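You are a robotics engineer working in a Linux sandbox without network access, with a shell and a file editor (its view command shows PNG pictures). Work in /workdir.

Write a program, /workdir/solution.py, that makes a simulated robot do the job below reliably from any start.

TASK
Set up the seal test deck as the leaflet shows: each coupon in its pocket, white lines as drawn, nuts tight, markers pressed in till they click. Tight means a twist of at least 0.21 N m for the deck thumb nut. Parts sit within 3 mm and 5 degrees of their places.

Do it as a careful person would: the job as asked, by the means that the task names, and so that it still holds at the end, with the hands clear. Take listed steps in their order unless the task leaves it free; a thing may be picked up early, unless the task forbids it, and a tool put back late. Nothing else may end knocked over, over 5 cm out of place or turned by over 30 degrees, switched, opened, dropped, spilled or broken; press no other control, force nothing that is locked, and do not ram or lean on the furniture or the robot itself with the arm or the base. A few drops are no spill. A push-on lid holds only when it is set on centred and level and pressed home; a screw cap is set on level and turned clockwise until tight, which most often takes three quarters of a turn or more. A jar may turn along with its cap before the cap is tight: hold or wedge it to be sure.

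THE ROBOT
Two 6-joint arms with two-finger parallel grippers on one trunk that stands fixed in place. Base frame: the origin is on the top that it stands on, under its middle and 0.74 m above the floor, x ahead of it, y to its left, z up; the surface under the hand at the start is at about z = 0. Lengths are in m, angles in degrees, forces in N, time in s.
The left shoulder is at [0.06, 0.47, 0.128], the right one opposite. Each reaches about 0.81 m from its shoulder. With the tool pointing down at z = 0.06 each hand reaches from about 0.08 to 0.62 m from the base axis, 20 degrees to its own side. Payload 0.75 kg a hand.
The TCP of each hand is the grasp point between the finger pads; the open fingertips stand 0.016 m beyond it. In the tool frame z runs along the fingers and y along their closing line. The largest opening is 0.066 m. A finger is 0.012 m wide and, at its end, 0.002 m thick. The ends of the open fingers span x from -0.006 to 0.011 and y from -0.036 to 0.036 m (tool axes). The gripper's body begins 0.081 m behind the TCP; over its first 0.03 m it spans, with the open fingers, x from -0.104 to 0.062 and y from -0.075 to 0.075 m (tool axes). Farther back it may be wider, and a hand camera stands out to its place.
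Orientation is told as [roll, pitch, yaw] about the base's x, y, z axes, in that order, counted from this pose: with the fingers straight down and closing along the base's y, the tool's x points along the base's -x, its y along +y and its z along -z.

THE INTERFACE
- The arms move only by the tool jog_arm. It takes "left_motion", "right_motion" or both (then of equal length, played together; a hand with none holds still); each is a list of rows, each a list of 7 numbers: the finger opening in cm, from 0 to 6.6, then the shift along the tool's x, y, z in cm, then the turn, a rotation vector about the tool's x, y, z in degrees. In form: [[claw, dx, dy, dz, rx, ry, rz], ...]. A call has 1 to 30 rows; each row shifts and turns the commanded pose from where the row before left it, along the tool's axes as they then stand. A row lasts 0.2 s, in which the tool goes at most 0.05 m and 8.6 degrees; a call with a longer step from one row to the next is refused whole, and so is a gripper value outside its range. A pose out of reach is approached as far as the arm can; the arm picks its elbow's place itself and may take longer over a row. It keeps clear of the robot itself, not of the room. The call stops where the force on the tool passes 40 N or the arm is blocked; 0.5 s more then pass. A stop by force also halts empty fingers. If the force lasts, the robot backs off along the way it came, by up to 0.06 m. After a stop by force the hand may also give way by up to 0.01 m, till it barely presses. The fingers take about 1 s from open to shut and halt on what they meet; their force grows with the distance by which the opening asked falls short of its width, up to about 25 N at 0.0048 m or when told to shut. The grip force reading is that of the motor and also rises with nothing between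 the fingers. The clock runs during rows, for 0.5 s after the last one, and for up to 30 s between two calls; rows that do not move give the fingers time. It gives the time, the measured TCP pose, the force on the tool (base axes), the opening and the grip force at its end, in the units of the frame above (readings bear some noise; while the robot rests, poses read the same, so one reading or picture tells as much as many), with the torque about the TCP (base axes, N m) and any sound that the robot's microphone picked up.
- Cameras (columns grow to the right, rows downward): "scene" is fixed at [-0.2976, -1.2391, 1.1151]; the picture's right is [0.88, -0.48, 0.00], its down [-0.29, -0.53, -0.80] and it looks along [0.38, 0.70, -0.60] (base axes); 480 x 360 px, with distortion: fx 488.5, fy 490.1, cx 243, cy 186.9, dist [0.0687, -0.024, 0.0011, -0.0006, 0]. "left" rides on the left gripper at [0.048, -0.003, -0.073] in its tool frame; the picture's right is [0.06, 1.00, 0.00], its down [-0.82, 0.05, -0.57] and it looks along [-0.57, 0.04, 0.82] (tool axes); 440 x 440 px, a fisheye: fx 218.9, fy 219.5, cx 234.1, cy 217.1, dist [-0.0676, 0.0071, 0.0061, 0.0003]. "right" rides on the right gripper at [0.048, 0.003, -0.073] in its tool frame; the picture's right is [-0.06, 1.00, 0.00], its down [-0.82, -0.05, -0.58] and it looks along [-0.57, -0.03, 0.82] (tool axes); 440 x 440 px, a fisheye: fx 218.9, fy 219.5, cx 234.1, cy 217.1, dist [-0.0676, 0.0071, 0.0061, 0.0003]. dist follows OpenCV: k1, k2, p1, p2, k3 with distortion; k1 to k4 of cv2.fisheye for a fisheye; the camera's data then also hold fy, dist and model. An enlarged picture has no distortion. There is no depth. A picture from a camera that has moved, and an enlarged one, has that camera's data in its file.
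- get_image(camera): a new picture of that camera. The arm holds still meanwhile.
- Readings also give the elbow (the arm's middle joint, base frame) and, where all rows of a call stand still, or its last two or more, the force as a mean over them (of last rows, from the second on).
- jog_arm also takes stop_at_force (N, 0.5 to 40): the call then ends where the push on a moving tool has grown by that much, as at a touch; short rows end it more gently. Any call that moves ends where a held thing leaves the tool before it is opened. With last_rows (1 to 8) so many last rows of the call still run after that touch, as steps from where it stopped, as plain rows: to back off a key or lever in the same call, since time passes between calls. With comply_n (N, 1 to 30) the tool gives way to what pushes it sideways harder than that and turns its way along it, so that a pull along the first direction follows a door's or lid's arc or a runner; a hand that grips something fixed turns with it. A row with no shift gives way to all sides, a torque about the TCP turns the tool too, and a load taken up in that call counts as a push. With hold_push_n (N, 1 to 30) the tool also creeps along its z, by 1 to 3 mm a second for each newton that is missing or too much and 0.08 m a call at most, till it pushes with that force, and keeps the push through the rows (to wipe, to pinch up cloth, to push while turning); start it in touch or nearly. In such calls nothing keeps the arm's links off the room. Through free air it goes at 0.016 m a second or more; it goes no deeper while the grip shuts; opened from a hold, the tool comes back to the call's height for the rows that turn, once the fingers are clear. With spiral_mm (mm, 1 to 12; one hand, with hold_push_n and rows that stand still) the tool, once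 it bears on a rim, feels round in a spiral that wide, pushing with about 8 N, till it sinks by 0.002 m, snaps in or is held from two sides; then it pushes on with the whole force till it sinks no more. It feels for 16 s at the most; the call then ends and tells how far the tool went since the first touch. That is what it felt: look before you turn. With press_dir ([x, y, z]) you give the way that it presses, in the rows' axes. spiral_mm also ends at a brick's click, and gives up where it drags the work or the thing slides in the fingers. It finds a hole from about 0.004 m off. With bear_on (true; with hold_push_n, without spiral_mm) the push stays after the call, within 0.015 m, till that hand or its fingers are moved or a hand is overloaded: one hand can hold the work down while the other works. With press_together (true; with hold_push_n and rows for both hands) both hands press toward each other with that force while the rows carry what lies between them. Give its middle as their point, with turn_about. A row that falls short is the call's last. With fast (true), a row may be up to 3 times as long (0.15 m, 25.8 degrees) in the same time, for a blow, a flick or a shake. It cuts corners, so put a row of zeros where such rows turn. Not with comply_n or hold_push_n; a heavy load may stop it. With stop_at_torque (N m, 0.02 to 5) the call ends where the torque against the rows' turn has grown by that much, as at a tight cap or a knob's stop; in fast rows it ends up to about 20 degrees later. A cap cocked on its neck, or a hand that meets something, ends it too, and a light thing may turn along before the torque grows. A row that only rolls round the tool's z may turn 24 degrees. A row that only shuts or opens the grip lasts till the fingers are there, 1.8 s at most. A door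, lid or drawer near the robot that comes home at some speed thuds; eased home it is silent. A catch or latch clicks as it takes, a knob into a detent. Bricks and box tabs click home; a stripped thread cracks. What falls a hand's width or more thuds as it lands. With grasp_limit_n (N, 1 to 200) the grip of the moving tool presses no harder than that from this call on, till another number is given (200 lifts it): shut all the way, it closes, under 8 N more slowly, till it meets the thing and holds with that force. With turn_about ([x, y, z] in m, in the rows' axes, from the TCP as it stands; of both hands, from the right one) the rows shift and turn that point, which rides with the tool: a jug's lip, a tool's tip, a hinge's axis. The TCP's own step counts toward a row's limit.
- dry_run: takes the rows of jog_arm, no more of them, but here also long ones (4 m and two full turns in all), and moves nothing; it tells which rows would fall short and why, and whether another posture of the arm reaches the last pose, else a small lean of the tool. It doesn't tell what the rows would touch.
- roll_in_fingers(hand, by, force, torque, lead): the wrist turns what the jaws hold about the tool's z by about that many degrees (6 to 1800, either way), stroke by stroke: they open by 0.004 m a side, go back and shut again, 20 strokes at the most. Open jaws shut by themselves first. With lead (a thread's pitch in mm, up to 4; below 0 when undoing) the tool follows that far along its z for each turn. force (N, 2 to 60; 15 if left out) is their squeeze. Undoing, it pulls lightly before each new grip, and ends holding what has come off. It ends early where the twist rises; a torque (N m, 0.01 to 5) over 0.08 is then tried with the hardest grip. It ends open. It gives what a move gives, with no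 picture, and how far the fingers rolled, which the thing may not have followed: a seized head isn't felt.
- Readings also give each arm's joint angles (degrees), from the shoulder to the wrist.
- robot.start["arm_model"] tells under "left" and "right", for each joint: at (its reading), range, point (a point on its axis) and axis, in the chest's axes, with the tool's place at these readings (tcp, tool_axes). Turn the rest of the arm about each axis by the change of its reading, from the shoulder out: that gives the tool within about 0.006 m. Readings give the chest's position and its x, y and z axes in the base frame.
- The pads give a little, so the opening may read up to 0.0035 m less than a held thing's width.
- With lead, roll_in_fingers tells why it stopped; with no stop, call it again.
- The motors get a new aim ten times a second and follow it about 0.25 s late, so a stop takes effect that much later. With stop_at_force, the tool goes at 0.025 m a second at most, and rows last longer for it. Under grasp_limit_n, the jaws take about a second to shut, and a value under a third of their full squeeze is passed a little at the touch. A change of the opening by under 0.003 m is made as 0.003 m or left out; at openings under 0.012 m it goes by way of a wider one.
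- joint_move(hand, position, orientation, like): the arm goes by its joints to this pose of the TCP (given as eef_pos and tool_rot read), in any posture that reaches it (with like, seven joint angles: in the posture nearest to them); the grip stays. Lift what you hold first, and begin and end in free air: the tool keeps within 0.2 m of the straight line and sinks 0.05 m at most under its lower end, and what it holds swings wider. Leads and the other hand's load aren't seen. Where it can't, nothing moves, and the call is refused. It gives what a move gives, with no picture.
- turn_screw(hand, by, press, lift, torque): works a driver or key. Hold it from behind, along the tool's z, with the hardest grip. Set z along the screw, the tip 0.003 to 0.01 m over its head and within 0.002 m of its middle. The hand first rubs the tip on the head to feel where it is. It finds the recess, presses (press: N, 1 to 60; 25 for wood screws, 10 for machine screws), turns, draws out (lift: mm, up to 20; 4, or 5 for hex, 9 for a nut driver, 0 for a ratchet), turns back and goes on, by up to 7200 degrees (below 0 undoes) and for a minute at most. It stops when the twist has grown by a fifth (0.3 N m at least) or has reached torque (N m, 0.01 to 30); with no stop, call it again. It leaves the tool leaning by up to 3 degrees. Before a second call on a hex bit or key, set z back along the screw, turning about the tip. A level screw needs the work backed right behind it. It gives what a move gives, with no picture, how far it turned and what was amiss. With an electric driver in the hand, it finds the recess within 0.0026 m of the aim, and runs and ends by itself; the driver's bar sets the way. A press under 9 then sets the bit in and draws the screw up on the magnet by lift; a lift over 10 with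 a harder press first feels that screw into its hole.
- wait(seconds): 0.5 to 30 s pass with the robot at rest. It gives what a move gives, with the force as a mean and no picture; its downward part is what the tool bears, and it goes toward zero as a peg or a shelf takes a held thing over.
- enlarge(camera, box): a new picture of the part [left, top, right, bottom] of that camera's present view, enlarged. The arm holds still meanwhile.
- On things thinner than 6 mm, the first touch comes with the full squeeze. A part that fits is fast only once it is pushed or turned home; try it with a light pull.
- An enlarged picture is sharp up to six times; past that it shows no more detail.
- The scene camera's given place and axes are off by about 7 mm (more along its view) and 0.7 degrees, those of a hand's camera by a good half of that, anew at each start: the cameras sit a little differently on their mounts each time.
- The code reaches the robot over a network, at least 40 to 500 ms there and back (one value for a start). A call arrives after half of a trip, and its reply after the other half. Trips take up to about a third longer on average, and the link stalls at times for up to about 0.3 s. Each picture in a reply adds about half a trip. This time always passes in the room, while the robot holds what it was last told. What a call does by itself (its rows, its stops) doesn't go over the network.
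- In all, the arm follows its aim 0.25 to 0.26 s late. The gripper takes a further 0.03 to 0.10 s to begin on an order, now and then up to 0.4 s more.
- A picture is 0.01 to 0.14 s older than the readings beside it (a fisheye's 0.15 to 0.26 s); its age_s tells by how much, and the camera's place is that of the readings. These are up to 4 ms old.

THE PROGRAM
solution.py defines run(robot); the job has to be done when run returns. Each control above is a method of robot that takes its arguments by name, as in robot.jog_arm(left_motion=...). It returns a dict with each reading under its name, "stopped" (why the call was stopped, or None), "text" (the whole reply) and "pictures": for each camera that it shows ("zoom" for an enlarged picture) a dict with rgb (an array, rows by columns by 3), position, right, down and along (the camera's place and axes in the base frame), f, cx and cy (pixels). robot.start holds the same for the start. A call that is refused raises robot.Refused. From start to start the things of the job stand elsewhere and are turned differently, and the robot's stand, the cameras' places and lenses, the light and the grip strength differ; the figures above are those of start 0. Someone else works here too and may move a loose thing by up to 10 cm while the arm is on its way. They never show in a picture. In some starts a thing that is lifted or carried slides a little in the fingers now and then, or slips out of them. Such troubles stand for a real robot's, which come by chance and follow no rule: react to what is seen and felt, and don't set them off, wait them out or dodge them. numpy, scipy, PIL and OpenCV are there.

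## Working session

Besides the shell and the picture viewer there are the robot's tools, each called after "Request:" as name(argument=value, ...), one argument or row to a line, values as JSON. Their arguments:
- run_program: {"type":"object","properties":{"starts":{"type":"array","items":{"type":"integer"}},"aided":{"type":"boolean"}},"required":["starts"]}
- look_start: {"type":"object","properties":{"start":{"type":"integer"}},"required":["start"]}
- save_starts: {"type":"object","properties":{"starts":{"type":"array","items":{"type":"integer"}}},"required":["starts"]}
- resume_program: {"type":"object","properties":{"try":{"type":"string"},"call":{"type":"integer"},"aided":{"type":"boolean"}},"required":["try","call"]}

Start 0 reads:
t: 0.0
left_eef_pos: [0.3643, 0.2049, 0.2135]
left_tool_rot: [0.8, 0.9, -0.2]
left_wrist_force: [0.4, -0.2, 0.5]
left_moment: [0.0, -0.01, 0.0]
left_gripper_width: 0.066
left_gripper_force: 0.0
left_joint angles: [41.1, 9.4, 0.0, 80.8, 0.0, 91.1, 40.9]
left_elbow: [0.1412, 0.399, 0.414]
right_eef_pos: [0.3456, -0.062, 0.2119]
right_tool_rot: [-1.0, 0.8, 0.5]
right_wrist_force: [0.8, 0.9, -0.8]
right_moment: [0.04, 0.0, 0.02]
right_gripper_width: 0.066
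right_gripper_force: 0.0
right_joint angles: [55.0, 31.8, 0.0, 46.7, 0.1, 102.8, 54.4]
right_elbow: [0.1799, -0.2992, 0.3519]
chest position: [-0.0001, 0.0001, 0.1279]
chest axes: [[1.0, 0.0, 0.0], [0.0, 1.0, 0.0], [0.0, 0.0, 1.0]]
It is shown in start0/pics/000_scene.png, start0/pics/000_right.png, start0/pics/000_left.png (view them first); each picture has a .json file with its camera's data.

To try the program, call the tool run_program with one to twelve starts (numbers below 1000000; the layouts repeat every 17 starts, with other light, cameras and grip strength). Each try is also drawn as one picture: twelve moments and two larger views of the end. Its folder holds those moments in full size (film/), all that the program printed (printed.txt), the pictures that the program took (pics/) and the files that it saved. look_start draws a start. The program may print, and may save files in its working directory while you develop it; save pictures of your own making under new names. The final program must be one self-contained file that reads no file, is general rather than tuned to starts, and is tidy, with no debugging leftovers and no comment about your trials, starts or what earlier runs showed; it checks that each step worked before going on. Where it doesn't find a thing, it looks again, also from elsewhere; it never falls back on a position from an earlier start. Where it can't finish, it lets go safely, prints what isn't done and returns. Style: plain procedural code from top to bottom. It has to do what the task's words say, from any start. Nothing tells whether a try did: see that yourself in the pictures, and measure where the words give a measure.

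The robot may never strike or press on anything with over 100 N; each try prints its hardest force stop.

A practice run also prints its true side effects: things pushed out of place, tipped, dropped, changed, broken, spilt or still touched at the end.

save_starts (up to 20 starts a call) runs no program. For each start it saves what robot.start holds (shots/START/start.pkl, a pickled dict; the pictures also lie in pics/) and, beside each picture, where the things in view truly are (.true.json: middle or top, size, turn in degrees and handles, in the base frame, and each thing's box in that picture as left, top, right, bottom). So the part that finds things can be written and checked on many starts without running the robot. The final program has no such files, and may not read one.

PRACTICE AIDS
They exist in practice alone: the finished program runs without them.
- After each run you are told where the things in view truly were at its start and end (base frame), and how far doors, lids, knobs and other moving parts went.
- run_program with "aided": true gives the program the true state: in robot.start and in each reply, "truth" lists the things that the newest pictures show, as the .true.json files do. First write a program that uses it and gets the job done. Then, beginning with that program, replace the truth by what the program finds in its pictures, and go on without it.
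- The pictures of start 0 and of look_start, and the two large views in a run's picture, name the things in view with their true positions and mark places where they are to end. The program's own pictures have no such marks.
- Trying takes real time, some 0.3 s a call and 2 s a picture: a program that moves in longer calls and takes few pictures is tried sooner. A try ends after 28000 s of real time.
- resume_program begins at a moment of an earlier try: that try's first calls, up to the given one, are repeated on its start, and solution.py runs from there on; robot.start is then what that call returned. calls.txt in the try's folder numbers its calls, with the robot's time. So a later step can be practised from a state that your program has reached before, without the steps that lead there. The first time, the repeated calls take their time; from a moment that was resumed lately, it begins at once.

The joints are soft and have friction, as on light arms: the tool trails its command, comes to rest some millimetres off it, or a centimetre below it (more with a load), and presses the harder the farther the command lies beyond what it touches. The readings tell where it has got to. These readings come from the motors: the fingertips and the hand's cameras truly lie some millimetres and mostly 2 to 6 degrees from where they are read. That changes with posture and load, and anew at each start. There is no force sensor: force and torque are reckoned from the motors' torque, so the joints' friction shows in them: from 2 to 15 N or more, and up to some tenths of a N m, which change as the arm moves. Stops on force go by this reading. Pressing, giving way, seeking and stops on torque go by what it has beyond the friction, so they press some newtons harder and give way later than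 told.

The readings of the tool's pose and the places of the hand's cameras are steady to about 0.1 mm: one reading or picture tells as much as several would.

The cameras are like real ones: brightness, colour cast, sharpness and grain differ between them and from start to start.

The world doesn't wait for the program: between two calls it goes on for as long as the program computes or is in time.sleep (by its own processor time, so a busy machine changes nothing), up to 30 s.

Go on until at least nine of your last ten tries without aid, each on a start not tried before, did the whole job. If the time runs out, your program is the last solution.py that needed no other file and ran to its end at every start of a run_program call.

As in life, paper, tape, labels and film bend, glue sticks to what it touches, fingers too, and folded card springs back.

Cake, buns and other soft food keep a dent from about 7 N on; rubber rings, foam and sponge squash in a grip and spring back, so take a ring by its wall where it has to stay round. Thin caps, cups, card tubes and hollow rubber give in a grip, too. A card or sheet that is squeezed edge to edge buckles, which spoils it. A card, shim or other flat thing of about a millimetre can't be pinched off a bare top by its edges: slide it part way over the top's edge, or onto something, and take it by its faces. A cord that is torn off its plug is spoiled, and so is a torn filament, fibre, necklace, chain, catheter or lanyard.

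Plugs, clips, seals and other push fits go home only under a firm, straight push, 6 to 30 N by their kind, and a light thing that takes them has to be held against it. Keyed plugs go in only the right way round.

```bash
cd /workdir; ls -laR . | head -50; cat start0/pics/*.json; nproc; free -g; python3 -c "import numpy, scipy, cv2, PIL; print(numpy.__version__, scipy.__version__, cv2.__version__, PIL.__version__)"; pip list 2>/dev/null
```

```text
.:
total 16
drwxr-xr-x  4 agent agent 4096 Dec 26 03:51 .
drwxr-xr-x 22 root  root  4096 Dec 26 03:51 ..
drwxr-xr-x  2 agent agent 4096 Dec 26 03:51 pics
drwxr-xr-x  3 agent agent 4096 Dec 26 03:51 start0

./pics:
total 8
drwxr-xr-x 2 agent agent 4096 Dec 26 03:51 .
drwxr-xr-x 4 agent agent 4096 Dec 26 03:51 ..

./start0:
total 12
drwxr-xr-x 3 agent agent 4096 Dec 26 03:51 .
drwxr-xr-x 4 agent agent 4096 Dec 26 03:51 ..
drwxr-xr-x 2 agent agent 4096 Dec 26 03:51 pics

./start0/pics:
total 816
drwxr-xr-x 2 agent agent   4096 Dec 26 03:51 .
drwxr-xr-x 3 agent agent   4096 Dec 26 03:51 ..
-rw-r--r-- 1 agent agent    272 Jan  1  1970 000_left.json
-rw-r--r-- 1 agent agent 271773 Jan  1  1970 000_left.png
-rw-r--r-- 1 agent agent    274 Jan  1  1970 000_right.json
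-rw-r--r-- 1 agent agent 283663 Jan  1  1970 000_right.png
-rw-r--r-- 1 agent agent    278 Jan  1  1970 000_scene.json
-rw-r--r-- 1 agent agent 253405 Jan  1  1970 000_scene.png
{"position": [0.317, 0.201, 0.2875], "right": [-0.0565, 0.9983, 0.0146], "down": [0.8255, 0.0385, 0.5632], "along": [0.5616, 0.0439, -0.8262], "f": 218.9, "cx": 234.1, "cy": 217.1, "fy": 219.5, "dist": [-0.0676, 0.0071, 0.0061, 0.0003], "model": "fisheye", "age_s": 0.186}{"position": [0.2986, -0.0581, 0.2857], "right": [0.0504, 0.9986, -0.02], "down": [0.8239, -0.0302, 0.5659], "along": [0.5645, -0.0449, -0.8242], "f": 218.9, "cx": 234.1, "cy": 217.1, "fy": 219.5, "dist": [-0.0676, 0.0071, 0.0061, 0.0003], "model": "fisheye", "age_s": 0.26}{"position": [-0.2976, -1.2391, 1.1151], "right": [0.8773, -0.4799, 0.0], "down": [-0.2901, -0.5303, -0.7966], "along": [0.3823, 0.6989, -0.6045], "f": 488.5, "cx": 243.0, "cy": 186.9, "fy": 490.1, "dist": [0.0687, -0.024, 0.0011, -0.0006, 0], "model": "radial", "age_s": 0.027}2
               total        used        free      shared  buff/cache   available
Mem:               3           0           3           0           0           3
Swap:              0           0           0
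2.3.5 1.16.1 4.12.0 12.3.0
```

View /workdir/start0/pics/000_scene.png

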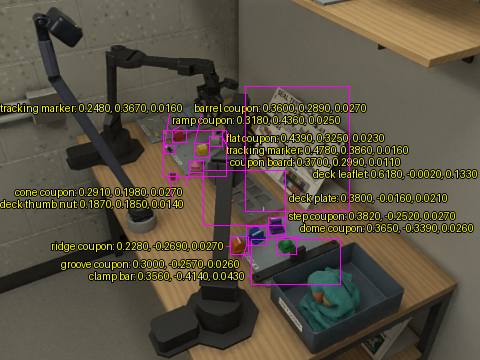

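View /workdir/start0/pics/000_right.png

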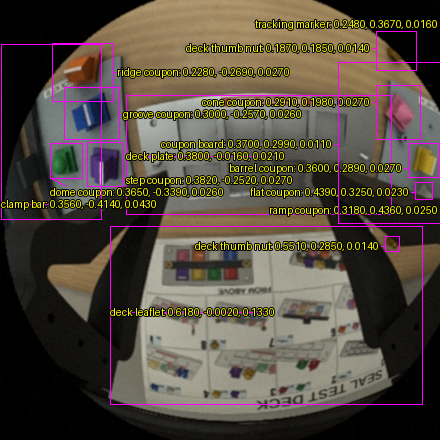

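View /workdir/start0/pics/000_left.png

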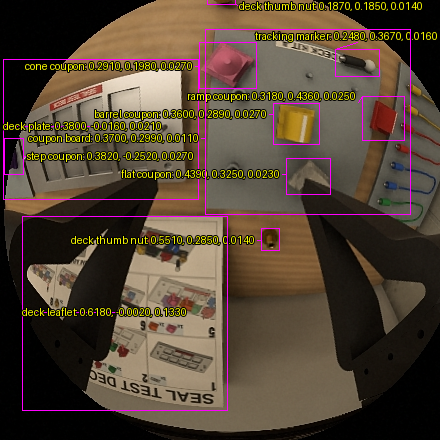

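Request:
save_starts(
  starts=[0,1,2,3,4,5,6,7,8,9,10,11,12,13,14,15,16],
)

```text
shots/0: start.pkl, pics/000_scene.true.json, pics/000_right.true.json, pics/000_left.true.json
shots/1: start.pkl, pics/000_scene.true.json, pics/000_right.true.json, pics/000_left.true.json
shots/2: start.pkl, pics/000_scene.true.json, pics/000_right.true.json, pics/000_left.true.json
shots/3: start.pkl, pics/000_scene.true.json, pics/000_right.true.json, pics/000_left.true.json
shots/4: start.pkl, pics/000_scene.true.json, pics/000_right.true.json, pics/000_left.true.json
shots/5: start.pkl, pics/000_scene.true.json, pics/000_right.true.json, pics/000_left.true.json
shots/6: start.pkl, pics/000_scene.true.json, pics/000_right.true.json, pics/000_left.true.json
shots/7: start.pkl, pics/000_scene.true.json, pics/000_right.true.json, pics/000_left.true.json
shots/8: start.pkl, pics/000_scene.true.json, pics/000_right.true.json, pics/000_left.true.json
shots/9: start.pkl, pics/000_scene.true.json, pics/000_right.true.json, pics/000_left.true.json
shots/10: start.pkl, pics/000_scene.true.json, pics/000_right.true.json, pics/000_left.true.json
shots/11: start.pkl, pics/000_scene.true.json, pics/000_right.true.json, pics/000_left.true.json
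shots/12: start.pkl, pics/000_scene.true.json, pics/000_right.true.json, pics/000_left.true.json
shots/13: start.pkl, pics/000_scene.true.json, pics/000_right.true.json, pics/000_left.true.json
shots/14: start.pkl, pics/000_scene.true.json, pics/000_right.true.json, pics/000_left.true.json
shots/15: start.pkl, pics/000_scene.true.json, pics/000_right.true.json, pics/000_left.true.json
shots/16: start.pkl, pics/000_scene.true.json, pics/000_right.true.json, pics/000_left.true.json
```

Request:
look_start(
  start=1,
)

```text
t: 0.0
left_eef_pos: [0.2942, 0.1973, 0.2806]
left_tool_rot: [0.8, 0.8, -0.1]
left_wrist_force: [-0.4, 0.4, 0.1]
left_moment: [0.0, -0.01, 0.0]
left_gripper_width: 0.066
left_gripper_force: 0.2
left_joint angles: [49.3, 1.7, 0.0, 77.8, 0.1, 101.6, 49.1]
left_elbow: [0.105, 0.418, 0.426]
right_eef_pos: [0.3505, -0.026, 0.2115]
right_tool_rot: [-1.0, 0.8, 0.6]
right_wrist_force: [0.1, -0.3, -0.7]
right_moment: [0.01, -0.05, -0.02]
right_gripper_width: 0.066
right_gripper_force: 0.1
right_joint angles: [56.7, 48.6, 0.0, 15.9, 0.1, 116.8, 56.2]
right_elbow: [0.205, -0.2489, 0.282]
chest position: [-0.0001, 0.0, 0.128]
chest axes: [[1.0, 0.0004, 0.0], [-0.0004, 1.0, 0.0], [0.0, 0.0, 1.0]]
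pictures: runs/002_start1/pics/000_scene.png, runs/002_start1/pics/000_right.png, runs/002_start1/pics/000_left.png
```

```bash
cd /workdir; ls -R shots/0 runs; cat shots/0/pics/000_scene.true.json; python3 -c "
import pickle
s=pickle.load(open('shots/0/start.pkl','rb'))
for k,v in s.items():
    if k!='pictures': print(k, v)
for k,v in s['pictures'].items(): print(k, {a:(b if a!='rgb' else b.shape) for a,b in v.items()})
"
```

```text
runs:
002_start1

runs/002_start1:
pics

runs/002_start1/pics:
000_left.json
000_left.png
000_right.json
000_right.png
000_scene.json
000_scene.png

shots/0:
pics
start.pkl

shots/0/pics:
000_left.json
000_left.png
000_left.true.json
000_right.json
000_right.png
000_right.true.json
000_scene.json
000_scene.png
000_scene.true.json
{"time_s": 0.0, "things": [{"name": "deck plate", "centre": [0.38, -0.016, 0.021], "size": [0.33, 0.156, 0.041], "yaw": -87.0, "tilt": 0, "foot_top_z": [0.0, 0.041], "box": [203, 170, 285, 225]}, {"name": "ramp coupon", "centre": [0.318, 0.436, 0.025], "size": [0.046, 0.046, 0.04], "yaw": -94.0, "tilt": 13, "foot_top_z": [0.0, 0.05], "box": [172, 130, 186, 142]}, {"name": "dome coupon", "centre": [0.365, -0.339, 0.026], "size": [0.046, 0.046, 0.036], "yaw": -90.0, "tilt": 0, "foot_top_z": [0.008, 0.044], "box": [277, 237, 296, 254]}, {"name": "barrel coupon", "centre": [0.36, 0.289, 0.027], "size": [0.046, 0.046, 0.037], "yaw": -90.0, "tilt": 0, "foot_top_z": [0.008, 0.045], "box": [194, 143, 209, 157]}, {"name": "step coupon", "centre": [0.382, -0.252, 0.027], "size": [0.046, 0.046, 0.038], "yaw": 75.0, "tilt": 0, "foot_top_z": [0.008, 0.046], "box": [268, 217, 285, 235]}, {"name": "groove coupon", "centre": [0.3, -0.257, 0.026], "size": [0.046, 0.046, 0.036], "yaw": 101.0, "tilt": 0, "foot_top_z": [0.008, 0.044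], "box": [246, 226, 266, 245]}, {"name": "flat coupon", "centre": [0.439, 0.325, 0.023], "size": [0.046, 0.046, 0.03], "yaw": -32.0, "tilt": 0, "foot_top_z": [0.008, 0.038], "box": [209, 136, 222, 146]}, {"name": "ridge coupon", "centre": [0.228, -0.269, 0.027], "size": [0.046, 0.046, 0.038], "yaw": 170.0, "tilt": 0, "foot_top_z": [0.008, 0.046], "box": [230, 236, 248, 254]}, {"name": "cone coupon", "centre": [0.291, 0.198, 0.027], "size": [0.046, 0.046, 0.038], "yaw": 152.0, "tilt": 0, "foot_top_z": [0.008, 0.046], "box": [189, 160, 203, 172]}, {"name": "clamp bar", "centre": [0.356, -0.414, 0.043], "size": [0.314, 0.03, 0.054], "yaw": 0.0, "tilt": 0, "foot_top_z": [0.016, 0.07], "box": [251, 239, 340, 284]}, {"name": "deck thumb nut", "centre": [0.551, 0.285, 0.014], "size": [0.029, 0.029, 0.027], "yaw": 168.0, "tilt": 180, "foot_top_z": [0.0, 0.027]}, {"name": "tracking marker", "centre": [0.248, 0.367, 0.016], "size": [0.019, 0.019, 0.058], "yaw": -156.0, "tilt": 87, "foot_top_z": [0.003, 0.029], "box": [164, 145, 174, 153]}, {"name": "deck thumb nut", "centre": [0.187, 0.185, 0.014], "size": [0.029, 0.029, 0.027], "yaw": -32.0, "tilt": 0, "foot_top_z": [0.0, 0.027], "box": [169, 172, 176, 181]}, {"name": "tracking marker", "centre": [0.478, 0.386, 0.016], "size": [0.019, 0.019, 0.058], "yaw": -50.0, "tilt": 87, "foot_top_z": [0.003, 0.029], "box": [212, 130, 222, 136]}, {"name": "coupon board", "centre": [0.37, 0.299, 0.011], "size": [0.24, 0.26, 0.022], "yaw": -90.0, "tilt": 0, "foot_top_z": [0.0, 0.022], "box": [163, 130, 226, 176]}, {"name": "deck leaflet", "centre": [0.618, -0.002, 0.133], "size": [0.42, 0.193, 0.265], "yaw": -88.0, "tilt": 0, "foot_top_z": [0.0, 0.265], "box": [245, 86, 349, 211]}]}stopped None
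text t: 0.0
left_eef_pos: [0.3643, 0.2049, 0.2135]
left_tool_rot: [0.8, 0.9, -0.2]
left_wrist_force: [0.4, -0.2, 0.5]
left_moment: [0.0, -0.01, 0.0]
left_gripper_width: 0.066
left_gripper_force: 0.0
left_joint angles: [41.1, 9.4, 0.0, 80.8, 0.0, 91.1, 40.9]
left_elbow: [0.1412, 0.399, 0.414]
right_eef_pos: [0.3456, -0.062, 0.2119]
right_tool_rot: [-1.0, 0.8, 0.5]
right_wrist_force: [0.8, 0.9, -0.8]
right_moment: [0.04, 0.0, 0.02]
right_gripper_width: 0.066
right_gripper_force: 0.0
right_joint angles: [55.0, 31.8, 0.0, 46.7, 0.1, 102.8, 54.4]
right_elbow: [0.1799, -0.2992, 0.3519]
chest position: [-0.0001, 0.0001, 0.1279]
chest axes: [[1.0, 0.0, 0.0], [0.0, 1.0, 0.0], [0.0, 0.0, 1.0]]
t 0.0
left_eef_pos [0.3643, 0.2049, 0.2135]
left_tool_rot [0.8, 0.9, -0.2]
left_wrist_force [0.4, -0.2, 0.5]
left_moment [0.0, -0.01, 0.0]
left_gripper_width 0.066
left_gripper_force 0.0
left_joint angles [41.1, 9.4, 0.0, 80.8, 0.0, 91.1, 40.9]
left_elbow [0.1412, 0.399, 0.414]
right_eef_pos [0.3456, -0.062, 0.2119]
right_tool_rot [-1.0, 0.8, 0.5]
right_wrist_force [0.8, 0.9, -0.8]
right_moment [0.04, 0.0, 0.02]
right_gripper_width 0.066
right_gripper_force 0.0
right_joint angles [55.0, 31.8, 0.0, 46.7, 0.1, 102.8, 54.4]
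right_elbow [0.1799, -0.2992, 0.3519]
chest position [-0.0001, 0.0001, 0.1279]
chest axes [[1.0, 0.0, 0.0], [0.0, 1.0, 0.0], [0.0, 0.0, 1.0]]
arm_model {'left': {'at': [41.08, 9.4, 0.0, 80.81, 0.0, 91.07, 40.86], 'range': [[-175.0, 175.0], [-104.0, 70.0], [0.0, 0.0], [2.0, 178.0], [-175.0, 175.0], [-105.0, 126.0], [-175.0, 175.0]], 'point': [[0.06, 0.47, -0.048], [0.06, 0.47, 0.0], [0.06, 0.47, 0.0], [0.1412, 0.3992, 0.2863], [0.292, 0.2678, 0.2855], [0.3674, 0.202, 0.2851], [0.3656, 0.2036, 0.1804]], 'axis': [[0.0, 0.0, -1.0], [0.6571, 0.7538, 0.0], [0.0, 0.0, 0.0], [0.6571, 0.7538, 0.0], [-0.7538, 0.6571, 0.0038], [0.6571, 0.7538, 0.0001], [0.0169, -0.0148, 0.9997]], 'slides': [False, False, False, False, False, False, False], 'tcp': [0.3641, 0.205, 0.0854], 'tool_axes': [[-0.9999, 0.003, 0.0162], [0.0032, 0.9999, 0.0148], [-0.0161, 0.0148, -0.9998]]}, 'right': {'at': [55.0, 31.77, 0.0, 46.7, 0.06, 102.84, 54.43], 'range': [[-175.0, 175.0], [-104.0, 70.0], [0.0, 0.0], [2.0, 178.0], [-175.0, 175.0], [-105.0, 126.0], [-175.0, 175.0]], 'point': [[0.06, -0.47, -0.048], [0.06, -0.47, 0.0], [0.06, -0.47, 0.0], [0.1796, -0.2992, 0.2237], [0.2921, -0.1386, 0.2637], [0.3483, -0.0584, 0.2837], [0.3468, -0.0603, 0.179]], 'axis': [[0.0, 0.0, 1.0], [-0.8191, 0.5736, 0.0], [0.0, 0.0, 0.0], [-0.8191, 0.5736, 0.0], [0.5621, 0.8026, 0.1999], [-0.8192, 0.5735, 0.0011], [-0.014, -0.0182, -0.9997]], 'slides': [False, False, False, False, False, False, False], 'tcp': [0.3455, -0.062, 0.084], 'tool_axes': [[-0.9999, -0.0092, 0.0134], [-0.0095, 0.9998, -0.018], [-0.0132, -0.0181, -0.9997]]}}
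scene {'position': array([-0.2976, -1.2391,  1.1151]), 'right': array([ 0.8773, -0.4799,  0.    ]), 'down': array([-0.2901, -0.5303, -0.7966]), 'along': array([ 0.3823,  0.6989, -0.6045]), 'f': 488.5, 'cx': 243.0, 'cy': 186.9, 'fy': 490.1, 'dist': array([ 0.0687, -0.024 ,  0.0011, -0.0006,  0.    ]), 'model': 'radial', 'age_s': 0.027, 'rgb': (360, 480, 3)}
right {'position': array([ 0.2986, -0.0581,  0.2857]), 'right': array([ 0.0504,  0.9986, -0.02  ]), 'down': array([ 0.8239, -0.0302,  0.5659]), 'along': array([ 0.5645, -0.0449, -0.8242]), 'f': 218.9, 'cx': 234.1, 'cy': 217.1, 'fy': 219.5, 'dist': array([-0.0676,  0.0071,  0.0061,  0.0003]), 'model': 'fisheye', 'age_s': 0.26, 'rgb': (440, 440, 3)}
left {'position': array([0.317 , 0.201 , 0.2875]), 'right': array([-0.0565,  0.9983,  0.0146]), 'down': array([0.8255, 0.0385, 0.5632]), 'along': array([ 0.5616,  0.0439, -0.8262]), 'f': 218.9, 'cx': 234.1, 'cy': 217.1, 'fy': 219.5, 'dist': array([-0.0676,  0.0071,  0.0061,  0.0003]), 'model': 'fisheye', 'age_s': 0.186, 'rgb': (440, 440, 3)}
```

View /workdir/runs/002_start1/pics/000_scene.png

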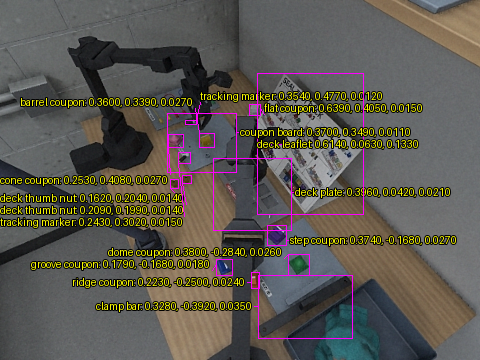

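```bash
cd /workdir; mkdir -p v; cat > mont.py <<'EOF'
import sys, numpy as np, cv2
def mont(files, cols, out, scale=1.0, labels=None):
    ims=[cv2.imread(f) if isinstance(f,str) else f for f in files]
    h=max(i.shape[0] for i in ims); w=max(i.shape[1] for i in ims)
    rows=(len(ims)+cols-1)//cols
    M=np.zeros((rows*h,cols*w,3),np.uint8)
    for k,i in enumerate(ims):
        i=i.copy()
        if labels: cv2.putText(i,str(labels[k]),(4,16),cv2.FONT_HERSHEY_SIMPLEX,0.5,(0,255,255),1)
        M[k//cols*h:k//cols*h+i.shape[0],k%cols*w:k%cols*w+i.shape[1]]=i
    if scale!=1: M=cv2.resize(M,None,fx=scale,fy=scale,interpolation=cv2.INTER_CUBIC if scale>1 else cv2.INTER_AREA)
    cv2.imwrite(out,M)
if __name__=='__main__':
    mont(sys.argv[4:],int(sys.argv[2]),sys.argv[1],float(sys.argv[3]),[f.split('/')[-1] for f in sys.argv[4:]])
EOF
python3 -c "
from mont import mont
mont([f'shots/{i}/pics/000_scene.png' for i in range(9)],3,'v/a.png',1.0,list(range(9)))
mont([f'shots/0/pics/000_{c}.png' for c in ['right','left']],2,'v/b.png',2.0)
"
python3 - <<'EOF'
import json
for i in range(17):
    T={}
    for c in ['scene','left','right']:
        for t in json.load(open(f'/workdir/shots/{i}/pics/000_{c}.true.json'))['things']:
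            T[(t['name'],tuple(t['centre']))]=t
    print('---',i)
    print('; '.join(f"{k[0].replace(' coupon','').replace('deck ','').replace('tracking ','')} {k[1][0]:.3f},{k[1][1]:.3f},{k[1][2]:.3f} y{t['yaw']:.0f} t{t['tilt']}" for k,t in sorted(T.items())))
EOF
```

```text
--- 0
barrel 0.360,0.289,0.027 y-90 t0; clamp bar 0.356,-0.414,0.043 y0 t0; cone 0.291,0.198,0.027 y152 t0; coupon board 0.370,0.299,0.011 y-90 t0; leaflet 0.618,-0.002,0.133 y-88 t0; plate 0.380,-0.016,0.021 y-87 t0; thumb nut 0.187,0.185,0.014 y-32 t0; thumb nut 0.551,0.285,0.014 y168 t180; dome 0.365,-0.339,0.026 y-90 t0; flat 0.439,0.325,0.023 y-32 t0; groove 0.300,-0.257,0.026 y101 t0; ramp 0.318,0.436,0.025 y-94 t13; ridge 0.228,-0.269,0.027 y170 t0; step 0.382,-0.252,0.027 y75 t0; marker 0.248,0.367,0.016 y-156 t87; marker 0.478,0.386,0.016 y-50 t87
--- 1
barrel 0.360,0.339,0.027 y-90 t0; clamp bar 0.328,-0.392,0.035 y178 t0; cone 0.253,0.408,0.027 y39 t0; coupon board 0.370,0.349,0.011 y-90 t0; leaflet 0.614,0.063,0.133 y-91 t0; plate 0.396,0.042,0.021 y-92 t0; thumb nut 0.162,0.204,0.014 y-4 t0; thumb nut 0.209,0.199,0.014 y95 t0; dome 0.380,-0.284,0.026 y-90 t0; flat 0.639,0.405,0.015 y46 t0; groove 0.179,-0.168,0.018 y172 t0; ramp 0.563,0.349,0.020 y3 t0; ridge 0.223,-0.250,0.024 y-120 t11; step 0.374,-0.168,0.027 y13 t0; marker 0.243,0.302,0.015 y-104 t84; marker 0.354,0.477,0.012 y-141 t75
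--- 2
barrel 0.360,0.289,0.027 y-90 t0; clamp bar 0.370,-0.409,0.043 y0 t0; cone 0.528,0.268,0.023 y-101 t11; coupon board 0.370,0.299,0.011 y-90 t0; leaflet 0.622,-0.028,0.133 y-88 t0; plate 0.375,-0.013,0.021 y-94 t0; thumb nut 0.139,0.184,0.014 y-23 t0; thumb nut 0.207,0.157,0.014 y-123 t0; dome 0.380,-0.334,0.026 y-90 t0; flat 0.343,0.400,0.023 y164 t0; groove 0.205,-0.236,0.018 y-170 t0; ramp 0.489,0.375,0.028 y64 t0; ridge 0.299,-0.273,0.027 y-43 t0; step 0.449,-0.336,0.027 y19 t0; marker 0.266,0.259,0.016 y43 t87; marker 0.414,0.445,0.008 y112 t87
--- 3
barrel 0.360,0.289,0.027 y-90 t0; clamp bar 0.343,-0.420,0.043 y1 t0; cone 0.216,0.363,0.023 y66 t9; coupon board 0.370,0.299,0.011 y-90 t0; leaflet 0.617,-0.050,0.133 y-90 t0; plate 0.368,-0.021,0.021 y-89 t0; thumb nut 0.210,0.137,0.014 y25 t0; thumb nut 0.340,0.431,0.014 y117 t0; dome 0.352,-0.345,0.026 y-89 t0; flat 0.248,0.264,0.023 y82 t0; groove 0.444,-0.322,0.026 y25 t0; ramp 0.593,0.308,0.020 y-133 t0; ridge 0.231,-0.360,0.027 y-41 t0; step 0.216,-0.260,0.027 y-155 t0; marker 0.203,0.188,0.008 y-148 t87; marker 0.365,0.184,0.016 y114 t87
--- 4
barrel 0.360,0.289,0.027 y-90 t0; clamp bar 0.370,-0.409,0.043 y0 t0; cone 0.525,0.248,0.023 y-79 t10; coupon board 0.370,0.299,0.011 y-90 t0; leaflet 0.610,-0.009,0.133 y-91 t0; plate 0.391,-0.006,0.021 y-89 t0; thumb nut 0.351,0.428,0.014 y97 t0; thumb nut 0.539,0.359,0.014 y45 t0; dome 0.380,-0.334,0.026 y-90 t0; flat 0.244,0.281,0.023 y-14 t0; groove 0.201,-0.237,0.018 y13 t0; ramp 0.210,0.196,0.024 y151 t11; ridge 0.409,-0.217,0.027 y-175 t0; step 0.307,-0.358,0.027 y180 t0; marker 0.319,0.353,0.016 y-18 t87; marker 0.419,0.350,0.016 y5 t87
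--- 5
barrel 0.360,0.289,0.027 y-90 t0; clamp bar 0.361,-0.418,0.043 y4 t0; cone 0.484,0.246,0.027 y155 t0; coupon board 0.370,0.299,0.011 y-90 t0; leaflet 0.605,-0.012,0.133 y-90 t0; plate 0.399,-0.011,0.021 y-85 t0; thumb nut 0.110,0.304,0.014 y-104 t0; thumb nut 0.206,0.280,0.014 y-39 t0; dome 0.365,-0.343,0.026 y-86 t0; flat 0.259,0.431,0.021 y108 t13; groove 0.440,-0.353,0.026 y172 t0; ramp 0.619,0.323,0.020 y128 t0; ridge 0.439,-0.235,0.027 y28 t0; step 0.248,-0.284,0.027 y-30 t0; marker 0.225,0.192,0.012 y140 t75; marker 0.347,0.438,0.008 y-119 t87
--- 6
barrel 0.360,0.239,0.027 y-90 t0; clamp bar 0.370,-0.459,0.043 y0 t0; cone 0.523,0.349,0.023 y-83 t10; coupon board 0.370,0.249,0.011 y-90 t0; leaflet 0.620,-0.074,0.133 y-90 t0; plate 0.385,-0.060,0.021 y-92 t0; thumb nut 0.187,0.118,0.014 y-46 t0; thumb nut 0.243,0.233,0.022 y84 t0; dome 0.380,-0.384,0.026 y-90 t0; flat 0.306,0.378,0.021 y59 t13; groove 0.469,-0.393,0.026 y66 t0; ramp 0.216,0.311,0.024 y5 t10; ridge 0.252,-0.379,0.027 y68 t0; step 0.429,-0.278,0.027 y140 t0; marker 0.395,0.180,0.016 y-26 t87; marker 0.531,0.228,0.008 y-17 t87
--- 7
barrel 0.360,0.339,0.027 y-90 t0; clamp bar 0.400,-0.366,0.043 y168 t0; cone 0.270,0.185,0.019 y3 t0; coupon board 0.370,0.349,0.011 y-90 t0; leaflet 0.615,0.029,0.133 y-89 t0; plate 0.390,0.038,0.021 y-90 t0; thumb nut 0.162,0.223,0.014 y-158 t0; thumb nut 0.323,0.235,0.022 y-94 t0; dome 0.380,-0.284,0.026 y-90 t0; flat 0.466,0.347,0.023 y111 t0; groove 0.334,-0.213,0.026 y-47 t0; ramp 0.483,0.423,0.028 y-23 t0; ridge 0.457,-0.175,0.027 y-58 t0; step 0.196,-0.188,0.019 y-50 t0; marker 0.405,0.236,0.015 y-134 t90; marker 0.433,0.492,0.008 y106 t87
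--- 8
barrel 0.360,0.289,0.027 y-90 t0; clamp bar 0.355,-0.415,0.043 y3 t0; cone 0.438,0.360,0.027 y153 t0; coupon board 0.370,0.299,0.011 y-90 t0; leaflet 0.614,0.002,0.133 y-90 t0; plate 0.410,-0.016,0.021 y-89 t0; thumb nut 0.164,0.365,0.014 y70 t0; thumb nut 0.203,0.202,0.014 y-55 t0; dome 0.362,-0.340,0.026 y-87 t0; flat 0.327,0.366,0.023 y-62 t0; groove 0.194,-0.270,0.022 y-29 t9; ramp 0.632,0.285,0.020 y133 t0; ridge 0.454,-0.331,0.027 y-16 t0; step 0.437,-0.257,0.027 y-132 t0; marker 0.250,0.366,0.016 y179 t87; marker 0.562,0.405,0.011 y-9 t78
--- 9
barrel 0.338,0.283,0.027 y-91 t0; clamp bar 0.367,-0.399,0.043 y0 t0; cone 0.433,0.227,0.027 y103 t0; coupon board 0.348,0.293,0.011 y-91 t0; leaflet 0.618,-0.025,0.133 y-90 t0; plate 0.388,-0.012,0.021 y-89 t0; thumb nut 0.204,0.400,0.012 y-85 t69; thumb nut 0.232,0.284,0.022 y-56 t0; dome 0.377,-0.324,0.026 y-90 t0; flat 0.340,0.363,0.023 y-91 t0; groove 0.301,-0.226,0.026 y-55 t0; ramp 0.438,0.405,0.028 y-137 t0; ridge 0.080,-0.177,0.019 y-144 t0; step 0.422,-0.222,0.027 y105 t0; marker 0.273,0.389,0.016 y-142 t87; marker 0.487,0.284,0.013 y-46 t101
--- 10Traceback (most recent call last):
  File "<stdin>", line 8, in <module>
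  File "<stdin>", line 8, in <genexpr>
KeyError: 'yaw'
```

View /workdir/v/a.png

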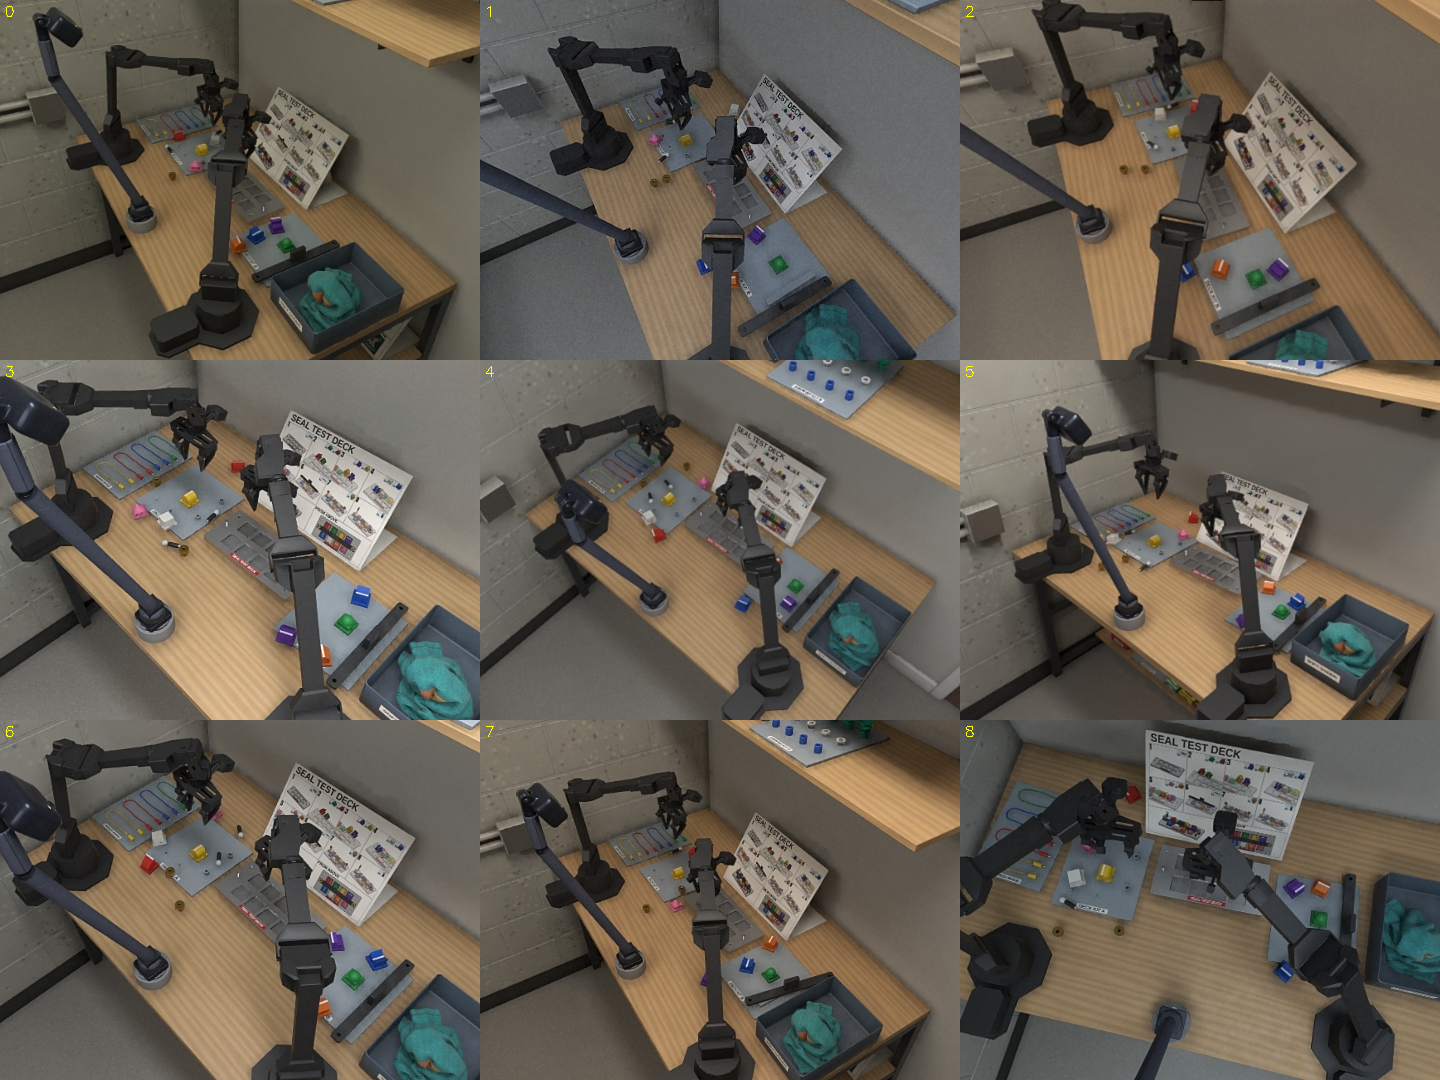

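View /workdir/v/b.png

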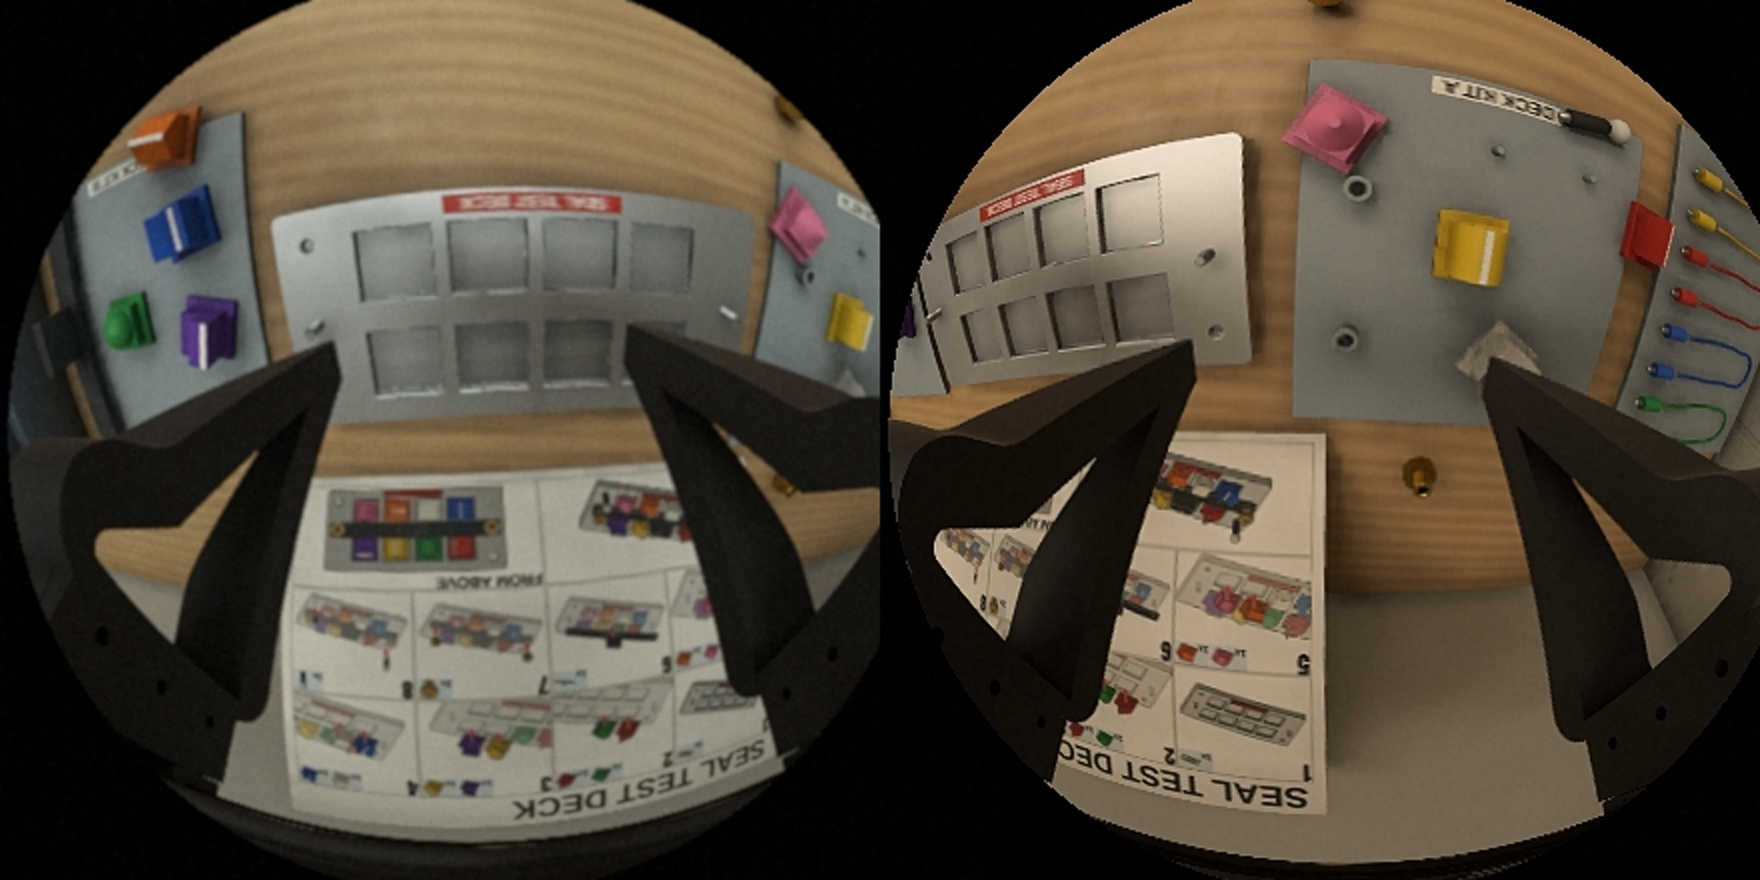

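```bash
cd /workdir; python3 - <<'EOF'
import json
for i in range(10,17):
    T={}
    for c in ['scene','left','right']:
        for t in json.load(open(f'/workdir/shots/{i}/pics/000_{c}.true.json'))['things']:
            if 'yaw' not in t: print('odd',t); continue
            T[(t['name'],tuple(t['centre']))]=t
    print('---',i)
    print('; '.join(f"{k[0].replace(' coupon','').replace('deck ','').replace('tracking ','')} {k[1][0]:.3f},{k[1][1]:.3f},{k[1][2]:.3f} y{t['yaw']:.0f} t{t['tilt']}" for k,t in sorted(T.items())))
EOF
python3 -c "
from mont import mont
mont([f'shots/{i}/pics/000_scene.png' for i in range(9,17)],3,'v/a.png',1.0,list(range(9,17)))
"
cat > solution.py <<'EOF'
import numpy as np
def run(robot):
    print(robot.start.keys())
    for box in ([130,230,400,420],[130,230,280,330],[250,230,400,330],[130,320,280,420],[250,320,400,420],[130,80,390,220],[20,40,140,200]):
        r=robot.enlarge(camera="right",box=box)
        print(r['text']); z=r['pictures']['zoom']; print({k:(v if k!='rgb' else v.shape) for k,v in z.items()})
    for box in ([240,80,360,215],[160,120,240,190],[220,205,345,290]):
        r=robot.enlarge(camera="scene",box=box)
        print(r['text']); z=r['pictures']['zoom']; print({k:(v if k!='rgb' else v.shape) for k,v in z.items()})
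    for box in ([320,40,390,90],[250,220,290,260],[195,30,260,110]):
        r=robot.enlarge(camera="left",box=box)
    print(r.keys())
    print(r.get('truth'))
EOF
```

```text
odd {'name': 'teal t-shirt', 'centre': [0.353, -0.487, 0.036], 'corners': [[0.253, -0.558, 0.008], [0.302, -0.589, 0.008], [0.47, -0.44, 0.012], [0.388, -0.388, 0.006]], 'top_z': 0.115, 'own_corners': [[0.357, -0.567, 0.005], [0.349, -0.494, 0.005], [0.451, -0.438, 0.005], [0.276, -0.542, 0.005]], 'lies_open': 0.2, 'neck': [0.376, -0.403, 0.009], 'box': [356, 298, 426, 377]}
odd {'name': 'teal t-shirt', 'centre': [0.353, -0.487, 0.036], 'corners': [[0.253, -0.558, 0.008], [0.302, -0.589, 0.008], [0.47, -0.44, 0.012], [0.388, -0.388, 0.006]], 'top_z': 0.115, 'own_corners': [[0.357, -0.567, 0.005], [0.349, -0.494, 0.005], [0.451, -0.438, 0.005], [0.276, -0.542, 0.005]], 'lies_open': 0.2, 'neck': [0.376, -0.403, 0.009]}
odd {'name': 'teal t-shirt', 'centre': [0.353, -0.487, 0.036], 'corners': [[0.253, -0.558, 0.008], [0.302, -0.589, 0.008], [0.47, -0.44, 0.012], [0.388, -0.388, 0.006]], 'top_z': 0.115, 'own_corners': [[0.357, -0.567, 0.005], [0.349, -0.494, 0.005], [0.451, -0.438, 0.005], [0.276, -0.542, 0.005]], 'lies_open': 0.2, 'neck': [0.376, -0.403, 0.009], 'box': [110, 24, 312, 182]}
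--- 10
barrel 0.360,0.389,0.027 y-90 t0; clamp bar 0.266,-0.360,0.031 y-180 t21; cone 0.479,0.385,0.027 y-11 t0; plate 0.390,0.088,0.021 y-90 t0; thumb nut 0.402,0.534,0.014 y-177 t0; thumb nut 0.587,0.457,0.014 y154 t0; dome 0.380,-0.234,0.026 y-90 t0; flat 0.260,0.256,0.019 y-9 t12; groove 0.207,-0.203,0.018 y-32 t0; ramp 0.243,0.366,0.028 y177 t0; ridge 0.457,-0.140,0.027 y-115 t0; soft goods tote 0.362,-0.490,0.045 y-90 t0; step 0.373,-0.148,0.027 y-45 t0; marker 0.208,0.266,0.008 y91 t87; marker 0.358,0.464,0.016 y-131 t87
--- 11
barrel 0.360,0.289,0.027 y-90 t0; blue hose plug 0.388,0.492,0.015 y-177 t90; clamp bar 0.370,-0.409,0.043 y0 t0; cone 0.487,0.302,0.027 y-117 t0; coupon board 0.370,0.299,0.011 y-90 t0; plate 0.376,-0.013,0.021 y-89 t0; thumb nut 0.376,0.435,0.014 y63 t0; thumb nut 0.416,0.325,0.022 y-127 t0; dome 0.380,-0.334,0.026 y-90 t0; flat 0.360,0.369,0.023 y-90 t0; groove 0.299,-0.228,0.026 y-160 t0; ramp 0.499,0.395,0.028 y-83 t0; ridge 0.450,-0.222,0.027 y75 t0; step 0.467,-0.327,0.027 y151 t0; marker 0.206,0.425,0.008 y-165 t87; marker 0.282,0.258,0.016 y51 t87
--- 12
barrel 0.360,0.289,0.027 y-90 t0; clamp bar 0.352,-0.425,0.043 y3 t0; cone 0.385,0.214,0.027 y-6 t0; coupon board 0.370,0.299,0.011 y-90 t0; leaflet 0.615,-0.013,0.133 y-92 t0; plate 0.395,-0.006,0.021 y-93 t0; thumb nut 0.275,0.128,0.014 y-177 t0; thumb nut 0.457,0.385,0.022 y163 t0; dome 0.358,-0.349,0.026 y-87 t0; flat 0.221,0.268,0.020 y-170 t11; groove 0.233,-0.279,0.026 y-108 t0; ramp 0.620,0.270,0.020 y-11 t0; ridge 0.413,-0.242,0.027 y145 t0; step 0.315,-0.266,0.027 y-15 t0; marker 0.303,0.254,0.016 y122 t87; marker 0.350,0.426,0.013 y124 t72
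--- 13
barrel 0.360,0.289,0.027 y-90 t0; clamp bar 0.383,-0.458,0.038 y2 t18; cone 0.357,0.382,0.027 y-169 t0; coupon board 0.370,0.299,0.011 y-90 t0; leaflet 0.620,0.016,0.133 y-91 t0; plate 0.381,-0.013,0.021 y-92 t0; thumb nut 0.213,0.127,0.014 y-148 t0; thumb nut 0.225,0.411,0.012 y145 t69; dome 0.365,-0.354,0.026 y-89 t0; flat 0.252,0.232,0.023 y77 t0; groove 0.201,-0.342,0.023 y-122 t9; ramp 0.487,0.309,0.028 y-50 t0; ridge 0.196,-0.247,0.023 y35 t8; step 0.340,-0.280,0.027 y-80 t0; marker 0.195,0.375,0.008 y-158 t87; marker 0.302,0.344,0.016 y-45 t87
--- 14
barrel 0.360,0.289,0.027 y-90 t0; clamp bar 0.198,-0.265,0.027 y-90 t0; cone 0.619,0.279,0.019 y61 t0; coupon board 0.370,0.299,0.011 y-90 t0; leaflet 0.612,-0.002,0.133 y-89 t0; plate 0.387,-0.012,0.021 y-88 t0; thumb nut 0.243,0.295,0.022 y-128 t0; thumb nut 0.329,0.405,0.022 y-85 t0; dome 0.380,-0.334,0.026 y-90 t0; flat 0.527,0.294,0.019 y41 t8; groove 0.300,-0.334,0.026 y0 t0; ramp 0.109,0.291,0.020 y-99 t0; ridge 0.483,-0.266,0.027 y28 t0; step 0.373,-0.253,0.027 y28 t0; marker 0.273,0.203,0.016 y-172 t87; marker 0.443,0.300,0.016 y107 t87
--- 15
barrel 0.360,0.289,0.027 y-90 t0; clamp bar 0.370,-0.409,0.043 y0 t0; cone 0.477,0.307,0.027 y-63 t0; coupon board 0.370,0.299,0.011 y-90 t0; plate 0.378,-0.009,0.021 y-91 t0; thumb nut 0.178,0.159,0.014 y7 t0; thumb nut 0.227,0.161,0.014 y-83 t0; dome 0.380,-0.334,0.026 y-90 t0; flat 0.281,0.343,0.023 y154 t0; groove 0.212,-0.268,0.022 y-42 t8; ramp 0.359,0.370,0.028 y-128 t0; red hose plug 0.316,0.492,0.015 y0 t90; ridge 0.426,-0.223,0.027 y162 t0; step 0.338,-0.261,0.027 y149 t0; marker 0.301,0.247,0.016 y-156 t87; marker 0.529,0.363,0.008 y-72 t87
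--- 16
barrel 0.360,0.289,0.027 y-90 t0; clamp bar 0.362,-0.421,0.043 y3 t0; cone 0.291,0.418,0.027 y31 t0; coupon board 0.370,0.299,0.011 y-90 t0; plate 0.399,-0.014,0.021 y-89 t0; thumb nut 0.356,0.377,0.022 y-89 t0; thumb nut 0.378,0.233,0.022 y137 t0; dome 0.367,-0.345,0.026 y-87 t0; flat 0.249,0.169,0.021 y-176 t15; groove 0.246,-0.348,0.026 y-23 t0; ramp 0.605,0.300,0.020 y18 t0; red hose plug 0.354,0.492,0.015 y-180 t90; ridge 0.443,-0.230,0.027 y102 t0; step 0.194,-0.241,0.023 y51 t8; marker 0.463,0.332,0.016 y138 t87; marker 0.526,0.288,0.008 y30 t87
```

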